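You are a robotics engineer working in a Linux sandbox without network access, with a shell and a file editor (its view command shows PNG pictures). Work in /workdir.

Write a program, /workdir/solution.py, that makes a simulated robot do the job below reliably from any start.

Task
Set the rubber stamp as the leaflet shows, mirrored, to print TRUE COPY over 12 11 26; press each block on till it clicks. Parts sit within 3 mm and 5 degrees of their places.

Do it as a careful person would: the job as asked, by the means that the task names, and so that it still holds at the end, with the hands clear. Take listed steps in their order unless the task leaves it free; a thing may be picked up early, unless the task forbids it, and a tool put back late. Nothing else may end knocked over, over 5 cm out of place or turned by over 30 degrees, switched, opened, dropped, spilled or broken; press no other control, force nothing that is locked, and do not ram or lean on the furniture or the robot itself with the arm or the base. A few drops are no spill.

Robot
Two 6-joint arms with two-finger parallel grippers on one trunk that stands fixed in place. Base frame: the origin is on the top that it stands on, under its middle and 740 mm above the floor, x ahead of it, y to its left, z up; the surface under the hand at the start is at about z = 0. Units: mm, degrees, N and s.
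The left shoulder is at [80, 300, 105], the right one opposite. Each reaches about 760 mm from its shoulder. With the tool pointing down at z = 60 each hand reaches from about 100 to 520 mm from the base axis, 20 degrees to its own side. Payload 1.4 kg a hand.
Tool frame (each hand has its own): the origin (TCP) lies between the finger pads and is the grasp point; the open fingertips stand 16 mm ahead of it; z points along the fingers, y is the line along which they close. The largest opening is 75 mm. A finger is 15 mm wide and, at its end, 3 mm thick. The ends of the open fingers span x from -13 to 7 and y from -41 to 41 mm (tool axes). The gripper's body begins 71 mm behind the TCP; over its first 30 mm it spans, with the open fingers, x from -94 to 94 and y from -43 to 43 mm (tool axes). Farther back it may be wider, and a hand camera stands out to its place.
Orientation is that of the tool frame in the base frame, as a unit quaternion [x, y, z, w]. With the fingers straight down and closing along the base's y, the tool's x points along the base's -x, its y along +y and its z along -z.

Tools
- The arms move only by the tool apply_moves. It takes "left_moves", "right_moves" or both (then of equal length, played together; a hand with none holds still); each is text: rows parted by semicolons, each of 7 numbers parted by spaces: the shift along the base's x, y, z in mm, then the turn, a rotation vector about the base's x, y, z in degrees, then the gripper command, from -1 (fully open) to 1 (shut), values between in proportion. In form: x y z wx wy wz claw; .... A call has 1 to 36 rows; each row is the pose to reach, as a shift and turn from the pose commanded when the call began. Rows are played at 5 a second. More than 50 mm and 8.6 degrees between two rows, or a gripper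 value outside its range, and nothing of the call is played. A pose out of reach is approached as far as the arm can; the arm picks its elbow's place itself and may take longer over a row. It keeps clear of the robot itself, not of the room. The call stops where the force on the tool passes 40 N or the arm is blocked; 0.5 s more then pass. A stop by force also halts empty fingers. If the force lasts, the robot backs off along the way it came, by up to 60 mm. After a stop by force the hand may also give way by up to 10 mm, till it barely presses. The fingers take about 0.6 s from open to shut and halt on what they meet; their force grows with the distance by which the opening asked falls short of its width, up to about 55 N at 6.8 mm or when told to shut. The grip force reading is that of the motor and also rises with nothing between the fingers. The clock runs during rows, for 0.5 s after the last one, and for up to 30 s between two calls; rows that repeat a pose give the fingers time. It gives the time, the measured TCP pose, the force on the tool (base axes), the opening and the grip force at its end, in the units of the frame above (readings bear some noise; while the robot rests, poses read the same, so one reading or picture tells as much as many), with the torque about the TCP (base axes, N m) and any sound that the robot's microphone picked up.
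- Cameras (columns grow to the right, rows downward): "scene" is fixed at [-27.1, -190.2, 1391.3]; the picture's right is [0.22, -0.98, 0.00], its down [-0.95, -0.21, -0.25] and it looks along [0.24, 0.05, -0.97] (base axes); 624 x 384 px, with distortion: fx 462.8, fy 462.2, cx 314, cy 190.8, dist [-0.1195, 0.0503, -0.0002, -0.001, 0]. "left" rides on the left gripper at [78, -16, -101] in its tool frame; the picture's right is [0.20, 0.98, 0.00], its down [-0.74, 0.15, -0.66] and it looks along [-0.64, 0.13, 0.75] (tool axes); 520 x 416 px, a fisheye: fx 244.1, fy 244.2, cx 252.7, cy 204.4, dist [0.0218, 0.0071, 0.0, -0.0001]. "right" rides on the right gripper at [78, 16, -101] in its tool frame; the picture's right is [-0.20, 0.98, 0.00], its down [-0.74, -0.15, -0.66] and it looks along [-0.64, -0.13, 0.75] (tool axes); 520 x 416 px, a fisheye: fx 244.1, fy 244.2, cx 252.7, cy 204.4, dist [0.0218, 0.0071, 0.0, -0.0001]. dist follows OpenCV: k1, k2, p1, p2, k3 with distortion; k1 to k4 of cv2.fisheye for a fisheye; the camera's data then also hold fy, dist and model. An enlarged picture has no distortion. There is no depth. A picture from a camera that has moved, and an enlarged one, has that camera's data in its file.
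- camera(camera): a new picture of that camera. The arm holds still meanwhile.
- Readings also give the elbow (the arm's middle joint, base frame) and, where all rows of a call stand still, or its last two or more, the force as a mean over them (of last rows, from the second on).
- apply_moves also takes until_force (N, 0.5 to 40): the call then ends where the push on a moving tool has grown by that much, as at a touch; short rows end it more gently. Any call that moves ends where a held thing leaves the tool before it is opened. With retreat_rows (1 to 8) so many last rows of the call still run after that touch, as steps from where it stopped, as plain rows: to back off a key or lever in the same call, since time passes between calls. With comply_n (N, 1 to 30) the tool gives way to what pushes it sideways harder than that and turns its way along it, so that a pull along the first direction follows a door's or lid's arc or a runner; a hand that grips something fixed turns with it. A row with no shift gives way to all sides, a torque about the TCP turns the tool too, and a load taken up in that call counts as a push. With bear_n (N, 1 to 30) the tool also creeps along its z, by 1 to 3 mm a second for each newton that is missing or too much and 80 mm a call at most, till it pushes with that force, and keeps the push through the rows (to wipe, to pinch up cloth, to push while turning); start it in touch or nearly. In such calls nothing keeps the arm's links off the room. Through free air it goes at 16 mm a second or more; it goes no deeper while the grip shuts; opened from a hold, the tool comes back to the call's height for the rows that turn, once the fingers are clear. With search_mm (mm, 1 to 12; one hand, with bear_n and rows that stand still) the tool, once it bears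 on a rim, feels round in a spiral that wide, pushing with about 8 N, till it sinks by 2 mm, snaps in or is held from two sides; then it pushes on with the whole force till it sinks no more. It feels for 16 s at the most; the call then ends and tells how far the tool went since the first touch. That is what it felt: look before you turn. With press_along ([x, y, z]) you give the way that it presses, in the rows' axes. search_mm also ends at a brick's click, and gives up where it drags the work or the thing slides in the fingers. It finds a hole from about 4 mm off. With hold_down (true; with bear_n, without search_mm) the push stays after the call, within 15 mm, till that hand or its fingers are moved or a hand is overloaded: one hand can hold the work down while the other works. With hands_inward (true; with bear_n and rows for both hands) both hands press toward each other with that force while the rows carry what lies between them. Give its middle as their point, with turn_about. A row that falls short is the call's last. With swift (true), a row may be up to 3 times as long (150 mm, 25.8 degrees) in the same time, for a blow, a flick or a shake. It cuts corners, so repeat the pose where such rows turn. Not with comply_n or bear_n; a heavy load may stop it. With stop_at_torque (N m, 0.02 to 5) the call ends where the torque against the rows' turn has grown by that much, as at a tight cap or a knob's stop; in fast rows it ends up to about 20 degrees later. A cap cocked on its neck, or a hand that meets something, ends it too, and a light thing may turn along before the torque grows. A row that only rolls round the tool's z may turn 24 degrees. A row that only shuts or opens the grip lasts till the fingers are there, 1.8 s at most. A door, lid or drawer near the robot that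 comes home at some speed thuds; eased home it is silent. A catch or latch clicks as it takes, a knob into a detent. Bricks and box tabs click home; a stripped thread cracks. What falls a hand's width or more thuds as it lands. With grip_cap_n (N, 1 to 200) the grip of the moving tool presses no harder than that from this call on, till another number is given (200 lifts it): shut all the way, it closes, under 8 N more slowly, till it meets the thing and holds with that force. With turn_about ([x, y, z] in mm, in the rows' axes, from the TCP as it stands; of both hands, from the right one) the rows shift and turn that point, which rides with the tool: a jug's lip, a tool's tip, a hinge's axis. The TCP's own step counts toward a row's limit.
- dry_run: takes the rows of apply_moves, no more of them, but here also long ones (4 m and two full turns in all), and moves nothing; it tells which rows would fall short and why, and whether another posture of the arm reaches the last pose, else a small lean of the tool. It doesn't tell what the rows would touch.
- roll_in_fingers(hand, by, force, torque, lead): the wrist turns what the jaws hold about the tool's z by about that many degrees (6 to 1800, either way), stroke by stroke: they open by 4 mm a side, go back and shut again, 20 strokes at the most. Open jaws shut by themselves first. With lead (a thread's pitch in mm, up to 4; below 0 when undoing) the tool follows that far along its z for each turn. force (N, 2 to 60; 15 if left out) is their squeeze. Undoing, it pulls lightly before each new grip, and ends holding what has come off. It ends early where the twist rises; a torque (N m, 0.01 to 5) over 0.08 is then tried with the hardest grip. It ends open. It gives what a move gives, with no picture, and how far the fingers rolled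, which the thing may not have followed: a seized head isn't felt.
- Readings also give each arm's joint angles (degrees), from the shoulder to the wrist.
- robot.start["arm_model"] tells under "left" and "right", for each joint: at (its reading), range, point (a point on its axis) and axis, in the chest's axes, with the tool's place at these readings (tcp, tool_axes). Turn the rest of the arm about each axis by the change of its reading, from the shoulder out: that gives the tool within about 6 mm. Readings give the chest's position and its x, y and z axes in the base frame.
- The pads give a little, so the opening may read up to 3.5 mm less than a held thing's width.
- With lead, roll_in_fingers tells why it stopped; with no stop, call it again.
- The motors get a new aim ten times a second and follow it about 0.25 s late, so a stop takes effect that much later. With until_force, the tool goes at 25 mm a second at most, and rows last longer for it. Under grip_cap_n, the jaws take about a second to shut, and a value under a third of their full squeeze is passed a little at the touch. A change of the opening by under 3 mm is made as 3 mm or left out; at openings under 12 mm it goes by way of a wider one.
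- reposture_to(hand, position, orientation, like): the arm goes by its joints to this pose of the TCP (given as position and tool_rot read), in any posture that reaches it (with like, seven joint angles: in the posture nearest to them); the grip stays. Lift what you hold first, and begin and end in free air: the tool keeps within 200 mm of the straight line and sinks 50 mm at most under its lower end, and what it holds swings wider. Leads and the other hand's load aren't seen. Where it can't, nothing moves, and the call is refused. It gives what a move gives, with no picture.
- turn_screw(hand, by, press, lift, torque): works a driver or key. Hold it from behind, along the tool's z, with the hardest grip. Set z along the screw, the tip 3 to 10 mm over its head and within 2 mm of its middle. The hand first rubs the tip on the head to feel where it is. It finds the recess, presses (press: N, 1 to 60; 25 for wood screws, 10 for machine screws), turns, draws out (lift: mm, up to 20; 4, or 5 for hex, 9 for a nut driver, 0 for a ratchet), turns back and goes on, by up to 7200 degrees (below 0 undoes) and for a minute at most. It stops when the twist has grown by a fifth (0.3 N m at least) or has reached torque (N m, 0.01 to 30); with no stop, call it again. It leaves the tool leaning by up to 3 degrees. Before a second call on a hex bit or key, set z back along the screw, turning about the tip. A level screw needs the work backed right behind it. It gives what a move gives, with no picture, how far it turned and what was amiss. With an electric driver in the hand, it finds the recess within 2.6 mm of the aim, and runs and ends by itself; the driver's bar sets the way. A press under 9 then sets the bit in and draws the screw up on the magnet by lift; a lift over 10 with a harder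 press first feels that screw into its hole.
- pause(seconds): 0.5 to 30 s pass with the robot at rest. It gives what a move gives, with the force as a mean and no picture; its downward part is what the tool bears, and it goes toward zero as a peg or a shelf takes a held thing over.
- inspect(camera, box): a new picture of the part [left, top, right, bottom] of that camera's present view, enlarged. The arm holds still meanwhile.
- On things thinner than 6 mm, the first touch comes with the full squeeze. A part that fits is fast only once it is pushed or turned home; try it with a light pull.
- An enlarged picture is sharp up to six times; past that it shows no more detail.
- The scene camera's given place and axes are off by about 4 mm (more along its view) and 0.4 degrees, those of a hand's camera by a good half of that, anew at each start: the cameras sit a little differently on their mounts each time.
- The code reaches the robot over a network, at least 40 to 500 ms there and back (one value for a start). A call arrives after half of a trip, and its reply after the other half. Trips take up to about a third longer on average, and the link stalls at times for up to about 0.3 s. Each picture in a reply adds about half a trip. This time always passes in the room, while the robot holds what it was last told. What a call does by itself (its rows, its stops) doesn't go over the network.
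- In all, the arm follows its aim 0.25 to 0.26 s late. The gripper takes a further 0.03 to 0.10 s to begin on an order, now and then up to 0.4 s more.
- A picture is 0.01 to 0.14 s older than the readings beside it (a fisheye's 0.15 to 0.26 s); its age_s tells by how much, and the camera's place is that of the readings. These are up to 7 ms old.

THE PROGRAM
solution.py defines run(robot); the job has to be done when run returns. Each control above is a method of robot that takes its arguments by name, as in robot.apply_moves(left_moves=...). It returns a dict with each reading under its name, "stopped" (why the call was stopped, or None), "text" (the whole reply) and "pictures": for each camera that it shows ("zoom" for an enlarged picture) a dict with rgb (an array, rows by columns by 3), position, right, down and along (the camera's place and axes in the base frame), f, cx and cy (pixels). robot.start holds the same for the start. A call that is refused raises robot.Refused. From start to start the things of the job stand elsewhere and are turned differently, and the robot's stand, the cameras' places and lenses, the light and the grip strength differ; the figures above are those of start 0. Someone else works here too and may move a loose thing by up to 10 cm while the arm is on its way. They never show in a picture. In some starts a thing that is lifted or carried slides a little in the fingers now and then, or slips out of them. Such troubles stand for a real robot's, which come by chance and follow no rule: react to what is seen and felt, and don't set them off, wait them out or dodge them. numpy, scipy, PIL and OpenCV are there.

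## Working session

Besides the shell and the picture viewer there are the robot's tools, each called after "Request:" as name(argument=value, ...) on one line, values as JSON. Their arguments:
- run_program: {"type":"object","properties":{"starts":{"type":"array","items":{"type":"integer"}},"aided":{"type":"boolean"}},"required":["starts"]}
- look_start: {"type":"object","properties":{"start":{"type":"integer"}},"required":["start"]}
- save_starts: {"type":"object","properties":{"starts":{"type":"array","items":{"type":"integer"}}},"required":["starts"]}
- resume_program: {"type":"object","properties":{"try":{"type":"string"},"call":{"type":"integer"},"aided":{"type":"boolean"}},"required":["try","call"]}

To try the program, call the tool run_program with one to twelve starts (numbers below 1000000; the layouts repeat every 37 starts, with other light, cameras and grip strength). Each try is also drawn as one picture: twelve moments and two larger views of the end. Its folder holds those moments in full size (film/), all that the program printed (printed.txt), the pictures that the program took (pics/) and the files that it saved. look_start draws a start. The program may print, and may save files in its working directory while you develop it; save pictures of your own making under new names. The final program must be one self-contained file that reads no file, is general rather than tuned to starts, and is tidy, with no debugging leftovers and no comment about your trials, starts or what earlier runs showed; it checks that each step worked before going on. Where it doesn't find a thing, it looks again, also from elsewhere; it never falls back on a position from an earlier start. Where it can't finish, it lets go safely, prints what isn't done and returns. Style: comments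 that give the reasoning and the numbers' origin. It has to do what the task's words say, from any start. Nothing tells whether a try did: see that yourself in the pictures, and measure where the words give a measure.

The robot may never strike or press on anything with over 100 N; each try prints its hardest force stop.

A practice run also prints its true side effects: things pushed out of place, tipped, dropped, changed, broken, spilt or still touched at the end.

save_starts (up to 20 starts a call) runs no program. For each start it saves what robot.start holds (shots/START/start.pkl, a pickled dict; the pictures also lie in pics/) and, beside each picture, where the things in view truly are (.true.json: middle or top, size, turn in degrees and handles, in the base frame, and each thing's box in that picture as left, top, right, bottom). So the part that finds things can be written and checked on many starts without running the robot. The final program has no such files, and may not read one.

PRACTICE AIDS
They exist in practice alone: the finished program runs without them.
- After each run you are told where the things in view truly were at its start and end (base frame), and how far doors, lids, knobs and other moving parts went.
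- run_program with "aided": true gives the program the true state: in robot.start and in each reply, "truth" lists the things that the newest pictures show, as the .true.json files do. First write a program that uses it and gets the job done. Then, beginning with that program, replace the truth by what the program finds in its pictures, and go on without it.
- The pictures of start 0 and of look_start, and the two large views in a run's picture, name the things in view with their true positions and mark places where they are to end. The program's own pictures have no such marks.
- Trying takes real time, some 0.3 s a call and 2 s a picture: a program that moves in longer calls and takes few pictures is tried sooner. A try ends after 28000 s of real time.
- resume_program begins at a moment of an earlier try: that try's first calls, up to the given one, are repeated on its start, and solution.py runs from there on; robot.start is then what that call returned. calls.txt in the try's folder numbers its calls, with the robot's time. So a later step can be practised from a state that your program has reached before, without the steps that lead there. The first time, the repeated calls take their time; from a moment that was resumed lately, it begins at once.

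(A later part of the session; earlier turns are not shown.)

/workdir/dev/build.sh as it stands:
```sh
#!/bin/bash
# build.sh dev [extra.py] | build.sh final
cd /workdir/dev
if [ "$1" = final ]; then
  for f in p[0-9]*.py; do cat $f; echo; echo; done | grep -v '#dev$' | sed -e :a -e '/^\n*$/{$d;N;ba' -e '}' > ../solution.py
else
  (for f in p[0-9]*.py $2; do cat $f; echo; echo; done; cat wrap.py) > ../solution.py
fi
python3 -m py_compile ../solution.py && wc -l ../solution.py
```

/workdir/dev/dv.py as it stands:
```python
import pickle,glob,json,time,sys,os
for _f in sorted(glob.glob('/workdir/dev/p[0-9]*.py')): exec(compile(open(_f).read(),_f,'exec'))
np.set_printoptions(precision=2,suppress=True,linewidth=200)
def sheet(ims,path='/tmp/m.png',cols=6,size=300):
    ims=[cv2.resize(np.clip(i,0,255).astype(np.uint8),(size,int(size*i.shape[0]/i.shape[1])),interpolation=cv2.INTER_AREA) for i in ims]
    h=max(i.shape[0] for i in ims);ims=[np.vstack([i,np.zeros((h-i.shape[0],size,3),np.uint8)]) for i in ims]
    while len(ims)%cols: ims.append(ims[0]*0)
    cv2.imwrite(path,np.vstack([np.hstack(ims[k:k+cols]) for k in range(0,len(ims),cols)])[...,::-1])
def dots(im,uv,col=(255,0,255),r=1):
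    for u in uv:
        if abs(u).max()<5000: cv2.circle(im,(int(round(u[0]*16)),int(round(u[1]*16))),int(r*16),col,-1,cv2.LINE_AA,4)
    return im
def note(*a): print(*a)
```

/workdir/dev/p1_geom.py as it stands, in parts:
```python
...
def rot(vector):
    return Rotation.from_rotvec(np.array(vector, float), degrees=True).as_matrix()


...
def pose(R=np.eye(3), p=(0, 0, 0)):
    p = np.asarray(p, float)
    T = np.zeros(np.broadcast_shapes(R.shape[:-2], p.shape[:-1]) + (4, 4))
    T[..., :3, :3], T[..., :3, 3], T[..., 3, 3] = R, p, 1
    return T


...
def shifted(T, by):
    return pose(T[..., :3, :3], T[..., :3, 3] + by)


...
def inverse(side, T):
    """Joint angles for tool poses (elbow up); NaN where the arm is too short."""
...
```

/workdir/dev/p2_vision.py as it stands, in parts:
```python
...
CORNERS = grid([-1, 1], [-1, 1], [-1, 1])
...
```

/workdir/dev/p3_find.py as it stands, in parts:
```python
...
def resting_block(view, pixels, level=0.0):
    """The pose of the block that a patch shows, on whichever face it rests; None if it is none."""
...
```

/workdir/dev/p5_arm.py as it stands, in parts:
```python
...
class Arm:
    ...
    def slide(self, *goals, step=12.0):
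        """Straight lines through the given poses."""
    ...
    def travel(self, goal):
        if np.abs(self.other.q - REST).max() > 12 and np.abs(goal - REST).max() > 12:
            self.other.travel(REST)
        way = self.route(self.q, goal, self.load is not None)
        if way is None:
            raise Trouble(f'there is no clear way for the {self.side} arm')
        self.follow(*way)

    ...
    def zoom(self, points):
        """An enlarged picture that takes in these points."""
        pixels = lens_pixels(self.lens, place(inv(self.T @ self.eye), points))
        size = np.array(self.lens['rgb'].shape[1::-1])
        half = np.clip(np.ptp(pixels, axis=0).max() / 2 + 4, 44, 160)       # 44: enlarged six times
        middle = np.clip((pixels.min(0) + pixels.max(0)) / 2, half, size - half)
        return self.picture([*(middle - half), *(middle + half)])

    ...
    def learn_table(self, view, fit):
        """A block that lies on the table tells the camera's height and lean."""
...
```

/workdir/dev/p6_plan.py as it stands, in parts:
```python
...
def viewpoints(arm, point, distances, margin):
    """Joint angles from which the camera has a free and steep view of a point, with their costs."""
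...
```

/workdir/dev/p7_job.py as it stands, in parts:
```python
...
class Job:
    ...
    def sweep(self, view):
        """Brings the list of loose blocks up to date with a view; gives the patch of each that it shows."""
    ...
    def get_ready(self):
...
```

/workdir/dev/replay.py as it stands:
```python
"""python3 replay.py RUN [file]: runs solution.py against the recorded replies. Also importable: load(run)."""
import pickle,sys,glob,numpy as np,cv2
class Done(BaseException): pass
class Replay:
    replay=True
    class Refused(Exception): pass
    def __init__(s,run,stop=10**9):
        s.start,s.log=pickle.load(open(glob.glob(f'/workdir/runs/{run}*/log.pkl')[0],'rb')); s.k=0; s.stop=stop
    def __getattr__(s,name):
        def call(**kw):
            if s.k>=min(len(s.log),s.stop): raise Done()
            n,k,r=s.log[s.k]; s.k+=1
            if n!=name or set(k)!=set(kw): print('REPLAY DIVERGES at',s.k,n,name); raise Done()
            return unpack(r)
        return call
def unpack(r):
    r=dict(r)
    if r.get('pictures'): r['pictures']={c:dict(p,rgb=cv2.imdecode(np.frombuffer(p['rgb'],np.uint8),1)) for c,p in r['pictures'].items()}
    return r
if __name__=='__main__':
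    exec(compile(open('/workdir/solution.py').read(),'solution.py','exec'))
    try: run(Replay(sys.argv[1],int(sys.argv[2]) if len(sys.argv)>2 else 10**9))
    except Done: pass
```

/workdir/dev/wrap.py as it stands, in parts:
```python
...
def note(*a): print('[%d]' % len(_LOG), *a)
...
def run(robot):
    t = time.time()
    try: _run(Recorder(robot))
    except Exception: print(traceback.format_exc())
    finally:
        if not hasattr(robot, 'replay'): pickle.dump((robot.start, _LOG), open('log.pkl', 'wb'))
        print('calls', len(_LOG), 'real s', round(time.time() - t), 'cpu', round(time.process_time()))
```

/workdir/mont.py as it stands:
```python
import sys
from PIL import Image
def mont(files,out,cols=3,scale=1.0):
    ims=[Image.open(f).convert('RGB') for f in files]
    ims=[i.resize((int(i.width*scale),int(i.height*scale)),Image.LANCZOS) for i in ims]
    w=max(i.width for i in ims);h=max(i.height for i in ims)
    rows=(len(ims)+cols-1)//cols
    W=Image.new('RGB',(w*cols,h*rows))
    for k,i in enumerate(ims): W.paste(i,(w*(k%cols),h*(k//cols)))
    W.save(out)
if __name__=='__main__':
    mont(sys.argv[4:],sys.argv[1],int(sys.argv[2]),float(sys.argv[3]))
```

```bash
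cd /workdir; sed -n '/calibrated/p;/\] blocks/,$p' runs/010_start0/printed.txt | cut -c1-170 | head -110; ls runs/010_start0/pics/*zoom.png | tail -15 > /tmp/l; python3 mont.py /tmp/m.png 5 0.7 $(cat /tmp/l)
```

```text
[15] calibrated right [ 0.04  0.2  -0.24  2.7   3.79 -0.73 -0.07  0.12  0.76  0.13 -3.14 -0.57  1.1   0.29  0.18 -0.07] [308.31 -54.72 -80.71]
[24] calibrated left [ 1.04  0.56 -0.16 -0.17  0.08 -2.68 -0.5   0.26 -0.43  1.16 -3.51 -0.07  2.39  0.18  0.13  0.24] [309.3  -52.82 -81.36]
[34] blocks [[396.0, 27.0, 8.0], [443.0, 66.0, 8.0], [419.0, -45.0, 8.0], [485.0, -121.0, 8.0], [143.0, -245.0, 8.0], [311.0, -439.0, 8.0], [164.0, -120.0, 8.0], [89.0, 2
[34] final [('right', 180, 0), ('right', 0, 10), ('right', 180, -10), ('right', 0, 20), ('right', 180, -20), ('right', 0, 30), ('left', 180, 30), ('right', 180, -30), ('r
[35]    play left 26 {} off [-0.94 -0.27  1.1 ] [ 3.2  -0.66 -0.2 ] F [ 0.3 -0.7  3.1] w 35.0 
[36]    play right 10 {} off [ 0.2   0.74 -0.34] [-0.48 -1.25 -0.02] F [ 0.4 -0.7  0.7] w 35.0 
[37]    learn right [ 0.48  0.42 -0.37] 1.4
[37] look right [ 311.3  -439.93    7.86] up [1.   0.01 0.01] 0.94 0.03
[37]    put 1.09 right lean 0 room 3.4 to [ 311.3  -439.93    7.6 ] up [1.   0.01 0.01]
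[38]    play right 12 {} off [ 0.13  0.57 -0.55] [-0.22  0.11 -2.46] F [ 0.4 -0.1  1.7] w 35.0 
[39]    again 1 1.0 0.01 [-0.27  1.87  0.95  0.02  0.76 -0.32] [0.69 0.14 0.35 0.63 0.42 0.91]
[39]    learn right [ 0.1   1.12 -0.64] 4.3
[40]    play right 5 {} off [-0.31  0.62 -0.13] [-1.86 -0.57 -1.16] F [ 0.7 -0.3  1.1] w 35.0 
[41]    play right 2 {} off [-0.01  0.21 -0.12] [-0.66  0.53  0.24] F [-0.8  0.3  0.6] w 35.0 
[42]    play right 3 {'grip_cap_n': 35.0} off [ 0.03 -0.16  0.51] [0.4 0.6 0.7] F [-0.9  0.3  1. ] w 17.3 
[42]    gripped [-1.02 -0.43  0.98 -0.02 -0.06  0.39]
[43]    play right 4 {} off [-0.88 -1.47 -0.05] [ 3.25 -2.87 10.95] F [ 0.8  1.  -0.8] w 17.3 
[44]    play right 11 {} off [ 0.67 -0.29 -0.3 ] [-2.86  2.45 -4.99] F [ 1.4 -1.   0.5] w 17.3 
[45]    play right 4 {} off [ 0.86  0.24 -0.13] [ 2.28 -0.48 -6.34] F [-0.2 -0.1  1. ] w 17.3 
[46]    play right 5 {} off [ 0.21 -0.04  0.  ] [ 0.49  0.71 -1.71] F [-0.4 -0.5  3. ] w 17.3 
[47]    play right 3 {'grip_cap_n': 35.0} off [0.23 0.7  0.11] [-3.6  1.8 -0.1] F [-0.2  0.7  3.2] w 34.3 
[48]    play right 4 {} off [-1.5  -1.91  0.24] [ 5.85 -3.76 12.73] F [-0.5  0.5 -1.6] w 34.3 
[49]    play right 4 {} off [ 0.04  0.14 -0.26] [-0.4   1.47  0.32] F [ 1.  -0.7 -0.9] w 34.3 
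[50]    learn right [ 1.45  1.54 -1.29] 10.0
[50] look right [ 310.41 -439.62    8.7 ] up [1.   0.02 0.02] 0.99 0.04
[51]    play right 10 {} off [-0.51  0.83  0.83] [-1.74  0.73 -6.94] F [-2.  -1.1 -0.7] w 34.3 
[52]    learn right [-1.68  0.3  -0.4 ] 3.0
[52] look right [ 344.07 -205.93    6.28] up [1.   0.01 0.  ] 0.98 0.06
[52]    put 0.07 right lean 43 room 2.4 to [ 344.07 -205.93   10.23] up [0.27 0.   0.96]
[53]    play right 25 {} off [ 0.25 -0.77  0.04] [-1.02 -0.57  1.78] F [ 2.3  0.1 -0.2] w 34.3 
[54]    again 3 0.86 0.08 [ 1.57 -1.83 -5.16  2.9  -1.27 -1.02] [0.3  0.14 0.67 0.64 0.4  0.54]
[54]    learn right [ 0.32 -1.12 -1.29] 7.6
[55]    play right 4 {} off [-0.07  1.4  -0.04] [-1.38  0.26 -6.6 ] F [-0.3 -0.5  2.3] w 34.3 
[56]    play right 2 {} off [0.01 0.18 0.06] [0.22 0.16 0.5 ] F [-1.1 -1.3  2.8] w 34.3 
[57]    play right 3 {'grip_cap_n': 35.0} off [ 0.03  0.21 -0.08] [-0.8  0.1  0. ] F [0.1 0.6 1.7] w 17.7 
[57]    gripped [ 0.41 -0.67  0.34  0.25 -0.08 -0.29]
[58]    play right 4 {} off [-0.01 -1.27  0.05] [ 4.06 -0.3  10.51] F [-0.1  1.4 -2.1] w 17.7 
[59]    play right 27 {} off [ 0.24  0.76 -0.88] [-0.37 -2.81 -7.14] F [-1.7  0.5 -0.6] w 17.7 
[60]    play right 4 {} off [ 0.2   0.25 -0.09] [-2.02  0.78 -4.61] F [ 0.  -0.6  0.5] w 17.7 
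[61]    play right 4 {} off [ 0.15 -0.19 -0.06] [-0.3   0.88  1.02] F [0.2 0.8 1. ] w 17.7 
[62]    play right 3 {'grip_cap_n': 35.0} off [-0.01  0.15  0.05] [ 0.3 -0.1  0.6] F [0.3 1.3 0.6] w 34.7 
[63]    play right 4 {} off [-0.13 -1.64  0.09] [ 3.43 -0.59 10.44] F [-0.7  0.2 -0.9] w 34.7 
[64]    play right 6 {} off [-0.09 -0.03 -0.07] [-0.61  2.83 -1.16] F [-0.1  0.  -2. ] w 34.7 
[65]    learn right [0.93 0.3  0.18] 0.8
[65] look right [ 344.52 -206.84    9.3 ] up [-0.  0.  1.] 0.78 0.05
[65] glyph Y -1 0.97 ('T', -1) 0.699
[66]    play right 13 {} off [-0.54  0.43  0.55] [-2.16 -2.39 -7.89] F [ 0.4 -0.1  0.8] w 34.7 
[67]    learn right [1.6  1.05 0.16] 5.2
[67] look right [201.75 -43.11   8.82] up [ 1.   -0.    0.02] 0.96 0.04
[67]    put 0.08 left lean 43 room 4.9 to [201.75 -43.11  10.17] up [ 0.26 -0.    0.97]
[68]    play right 16 {} off [ 0.06 -0.14 -0.7 ] [-3.39 -0.63  4.67] F [ 0.5  1.3 -1.7] w 34.7 
[69]    play left 16 {} off [ 1.01 -0.41 -0.89] [-2.46  1.37 -6.11] F [-0.1  1.5  1. ] w 35.0 
[70]    again 9 0.85 0.03 [-0.68 -0.43 -2.98 -0.95 -1.59  0.73] [0.39 0.14 0.84 0.59 0.42 0.59]
[70]    learn left [ 0.59 -0.69  0.95] 2.8
[71]    play left 5 {} off [-0.04  0.25 -0.26] [-0.41  0.16  1.05] F [ 0.1 -0.4  1.2] w 35.0 
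[72]    play left 3 {'grip_cap_n': 35.0} off [ 0.07 -0.06  0.48] [1.2 0.2 0.1] F [0.6 0.5 1.2] w 17.3 
[72]    gripped [ 0.78 -0.86  0.85  0.03 -0.1   0.27]
[73]    play left 4 {} off [-1.11 -0.53 -0.02] [ 1.05 -3.98 11.47] F [ 0.7  0.  -1.2] w 17.3 
[74]    play left 22 {} off [ 0.7  -1.37 -0.5 ] [ 0.14  2.16 -6.55] F [0.2 3.2 0.4] w 17.3 
[75]    play left 4 {} off [-0.43 -0.08  0.17] [-0.16  1.85 -5.51] F [ 0.  -0.8  0.8] w 17.3 
[76]    play left 4 {} off [-0.23  0.78  0.47] [-0.06  1.15 -3.42] F [0.5 1.  2.1] w 17.3 
[77]    play left 3 {'grip_cap_n': 35.0} off [ 0.15 -0.1  -0.08] [-0.6 -0.1  0.2] F [-0.4  0.5  1.9] w 34.3 
[78]    play left 4 {} off [-1.33 -0.01 -0.01] [-0.2  -2.58 15.57] F [-0.2  0.  -1.1] w 34.3 
[79]    play left 31 {} off [-1.    0.68 -0.44] [-2.48  0.16 -9.28] F [1.1 0.  0.9] w 34.3 
[80]    play right 12 {} off [-0.85  0.65  0.  ] [ 2.06  2.36 -8.02] F [0.7 0.  1. ] w 34.7 
[81]    learn right [0.03 2.14 0.78] 15.3
[81] look right [200.78 -41.64   8.22] up [-0.01  0.03  1.  ] 0.98 0.05
[81] glyph T -1 0.975 ('1', 1) 0.875
[82]    play right 12 {} off [ 0.36 -0.52  0.34] [ 0.31 -3.52  8.99] F [ 0.8  1.2 -1.8] w 34.7 
[83]    play left 14 {} off [ 0.51 -0.07 -0.42] [ 3.43 -2.31 -2.71] F [-2.5  1.9 -1.2] w 34.3 
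[84]    learn left [ 0.3  -0.2  -0.34] 0.5
[84] look left [395.14  24.68   7.62] up [ 1.  0. -0.] 0.93 0.06
[84]    put 1.13 left lean 0 room 3.1 to [425.   125.     7.56] up [ 1.  0. -0.]
[85]    play left 6 {} off [-0.47 -1.26  0.09] [ 0.85  2.08 10.19] F [ 3.2 -1.8 -0.4] w 34.3 
[86]    again 1 1.0 0.03 [ 0.06 -0.15 -0.41  0.04 -0.07  0.54] [0.69 0.14 0.47 0.54 0.68 0.59]
[86]    learn left [ 0.18 -0.23  0.31] 0.3
[87]    play left 4 {} off [ 0.42 -0.01 -0.12] [ 1.93  1.43 -1.74] F [ 0.3 -1.3 -0.1] w 34.3 
[88]    play left 2 {} off [ 0.26  0.03 -0.18] [ 0.33 -0.47 -1.54] F [-0.1 -0.3  0.4] w 34.3 
[89]    play left 2 {} off [-0.08  0.36 -0.03] [ 0.13 -0.87 -1.14] F [-1.3 -0.1 -0.8] w 34.3 
[90]    play left 2 {} off [ 0.06  0.58 -0.03] [-0.87  0.73 -2.34] F [-2.3  0.8  0.1] w 34.3 
[91]    play left 3 {'grip_cap_n': 35.0} off [0.13 0.22 0.  ] [-1.5 -0.1 -0.7] F [-0.8  1.1 -1. ] w 17.7 
[91]    gripped [-0.62 -2.39 -3.    0.78 -0.22 -0.03]
[92]    play left 4 {} off [-0.41 -0.66 -0.  ] [-0.08  0.59 10.13] F [-0.3  0.8 -0.6] w 17.7 
[93]    play left 20 {} off [ 0.5   0.13 -0.24] [ -0.98   0.62 -10.61] F [-2.3  0.3 -1.1] w 17.7 
[94]    play left 5 {} off [0.35 0.09 0.01] [ 0.69  0.14 -6.62] F [-0.4  0.3  0.3] w 17.7 
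[95]    play left 5 {} off [ 0.09 -0.16  0.12] [-0.02  0.44 -0.63] F [-2.3  0.9  3.2] w 17.7 
[96]    play left 3 {'grip_cap_n': 35.0} off [-0.  -0.  -0.2] [-0.3 -0.5  0. ] F [-1.3  1.2  0.6] w 34.7 
[97]    play left 4 {} off [-0.33 -0.61  0.11] [ 0.84 -0.22 12.82] F [-2.4  1.6 -1.3] w 34.7 
[98]    play left 4 {} off [ 0.02 -0.76  0.42] [-0.61  0.74  4.36] F [-1.1  0.5 -1.5] w 34.7 
[99]    learn left [ 0.23 -0.02  0.2 ] 0.1
[99] look left [422.88 123.54   7.7 ] up [ 1. -0. -0.] 0.9 0.04
[100]    play left 8 {} off [-0.29 -0.44  0.07] [ 0.14 -1.12 -8.05] F [ 1.8 -1.6  0.7] w 34.7 
[101]    learn left [-1.46 -0.12  0.15] 1.5
[101] look left [277.16 135.8    6.55] up [ 1. -0. -0.] 0.86 0.04
[101]    put 0.1 right lean 43 room 2.7 to [200.    75.    10.26] up [ 0.28 -0.    0.96]
[102]    play left 11 {} off [-0.75  0.63 -0.1 ] [-3.34  0.35  3.13] F [-0.1 -1.2 -0.6] w 34.7 
[103]    play right 18 {} off [-0.49  0.32  0.52] [  0.2    2.7  -11.57] F [-0.4 -0.3  0.9] w 34.7 
[104]    again 3 0.87 0.07 [ 3.81  1.69 -2.36  3.24 -0.54 -2.61] [0.33 0.12 0.64 0.58 0.39 0.52]
[104]    learn right [ 2.84 -0.74 -2.44] 12.1
[105]    play right 5 {} off [-0.37  0.67  0.19] [ 2.53 -0.98 -1.61] F [ 0.1 -0.1  0.5] w 34.7 
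[106]    play right 2 {} off [-0.13  0.48 -0.35] [ 1.53 -0.98 -0.51] F [-4.  -2.2  4.8] w 34.7 
[107]    play right 2 {} off [ 0.08  0.51 -0.27] [ 1.33 -0.88 -0.31] F [-1.3 -2.9  2.1] w 34.7 
[108]    play right 2 {} off [-0.06  0.02 -0.38] [ 1.13 -0.78 -0.41] F [-4.3 -2.2  4.6] w 34.7 
[109]    play right 3 {'grip_cap_n': 35.0} off [0.75 0.06 0.29] [-1.2  2.8  0.5] F [-2.2 -1.9  3. ] w 17.7 
[109]    gripped [ 0.26 -1.96 -0.47  0.44  0.14 -0.54]
[110]    play right 4 {} off [ 1.94 -1.26  0.22] [-3.08  5.07 22.44] F [-0.2 -1.7 -1.2] w 17.7 
[111]    play right 26 {} off [-0.55 -0.16  2.26] [ -2.71  -2.82 -13.36] F [ 1.1 -2.8 -0.5] w 17.7 
[112]    play right 5 {} off [-0.15 -0.36 -0.02] [ 2.   -1.69 -4.35] F [ 0.2 -1.8  0.9] w 17.7 
[113]    play right 4 {} off [-0.12 -0.37 -0.13] [ 0.5  -1.24 -0.93] F [-0.3 -0.3  1.7] w 17.7 
[114]    play right 3 {'grip_cap_n': 35.0} off [ 0.03 -0.   -0.11] [0.3 0.  0. ] F [-0.4  1.7  1.3] w 34.7 
```

View /tmp/m.png

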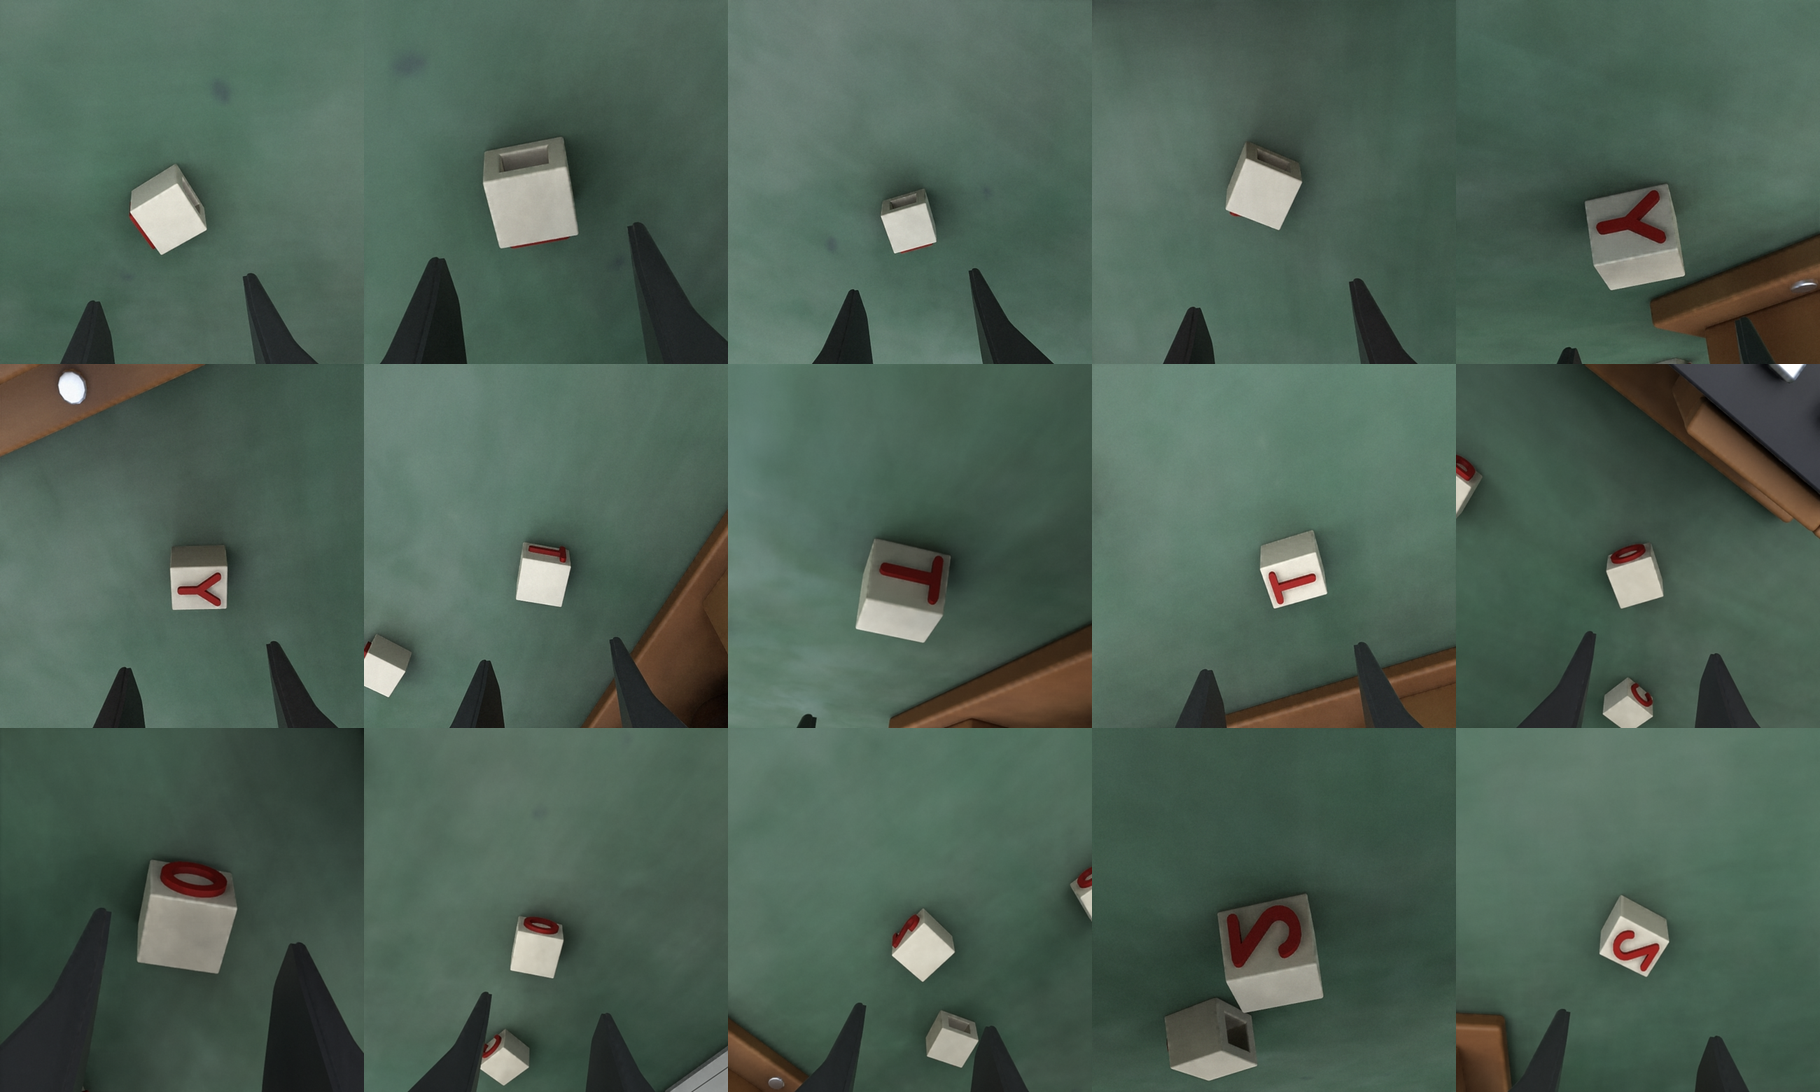

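```bash
cd /workdir/dev; cat > /tmp/a.py <<'EOF'
exec(open('dv.py').read())
import replay
start,log=pickle.load(open('../runs/010_start0/log.pkl','rb'))
def rd(r,side): return pose(Rotation.from_quat(r[side+'_tool_rot']).as_matrix(),r[side+'_position'])
for side in ('right','left'):
    cmd=rd(start,side); prev=inverse(side,cmd); pc=prev
    print(side)
    for n,(name,kw,r) in enumerate(log,1):
        if side+'_moves' not in kw: continue
        rows=np.array([[float(x) for x in row.split()] for row in kw[side+'_moves'].split(';')])
        Ts=[pose(rot(w[3:6])@cmd[:3,:3],cmd[:3,3]+w[:3]) for w in rows]
        qs=inverse(side,np.array([cmd]+Ts)); cmd=Ts[-1]
        q=inverse(side,rd(r,side))
        last=qs[-1]-qs[max(len(qs)-4,0)]
        if side=='right' and n>30 or n>68: print(n,'q',q.round(0),'lastmove',last.round(1),'cmd-read',(qs[-1]-q).round(2))
EOF
python3 - < /tmp/a.py | cut -c1-190 | head -90
```

```text
Traceback (most recent call last):
  File "<stdin>", line 3, in <module>
FileNotFoundError: [Errno 2] No such file or directory: '../runs/010_start0/log.pkl'
```

```bash
cd /workdir; ls -la runs/010_start0 runs/009_start0 | head -30; du -sh runs/010_start0; ls -la runs/006_start0/*.pkl; tail -3 runs/010_start0/printed.txt
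```

```text
runs/009_start0:
total 1384
drwxr-xr-x  4 agent agent    4096 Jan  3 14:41 .
drwxr-xr-x 18 agent agent    4096 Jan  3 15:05 ..
-rw-r--r--  1 agent agent     567 Jan  1  1970 calls.txt
drwxr-xr-x  2 agent agent    4096 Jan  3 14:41 film
-rw-r--r--  1 agent agent 1306662 Jan  1  1970 film.png
drwxr-xr-x  2 agent agent    4096 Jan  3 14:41 pics
-rw-r--r--  1 agent agent    4549 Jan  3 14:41 printed.txt
-rw-r--r--  1 agent agent   77193 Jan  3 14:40 solution.py

runs/010_start0:
total 1524
drwxr-xr-x  4 agent agent    4096 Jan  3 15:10 .
drwxr-xr-x 18 agent agent    4096 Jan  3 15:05 ..
-rw-r--r--  1 agent agent    2550 Jan  1  1970 calls.txt
drwxr-xr-x  2 agent agent    4096 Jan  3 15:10 film
-rw-r--r--  1 agent agent 1438352 Jan  1  1970 film.png
drwxr-xr-x  2 agent agent    4096 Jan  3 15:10 pics
-rw-r--r--  1 agent agent   14022 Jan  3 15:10 printed.txt
-rw-r--r--  1 agent agent   78781 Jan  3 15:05 solution.py
15M	runs/010_start0
-rw-r--r-- 1 agent agent 22797028 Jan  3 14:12 runs/006_start0/left_log.pkl
-rw-r--r-- 1 agent agent 22797029 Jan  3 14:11 runs/006_start0/right_log.pkl
[118] look left [199.6   78.67   7.56] up [0.01 0.   1.  ] 0.93 0.05
[118] glyph 2 1 0.946 ('6', -1) 0.703
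calls 118 real s 290 cpu 14
```

```bash
cd /workdir/dev; sed -i "s/if not hasattr(robot, 'replay'):/if type(robot).__name__ != 'Replay':/" wrap.py; cat > exp.py <<'EOF'
def run(robot):
    job=Job(robot); job.get_ready()
    rng=np.random.default_rng(1)
    for arm in job.arms:
      for b in sorted(job.room.blocks,key=lambda b:math.atan2(*(b.at-arm.root)[1::-1])):
        try:
            q,c=viewpoints(arm,b.at,(55,90,140),15)
            if not len(q): continue
            arm.travel(q[rng.integers(len(q))])
            view=arm.zoom(b.at+CORNERS*[42,42,10]); p=job.sweep(view)
            if b in p:
                fit=resting_block(view,p[b])
                if fit: b.T=arm.learn_table(view,fit); b.known=True; note('look',arm.side,b.at)
            if rng.random()<0.3:
                for k in range(5):
                    arm.slide(shifted(arm.T,rng.normal(0,3,3)))
        except Trouble as t: note('TROUBLE',t)
EOF
./build.sh dev exp.py
```

```text
1587 ../solution.py
```

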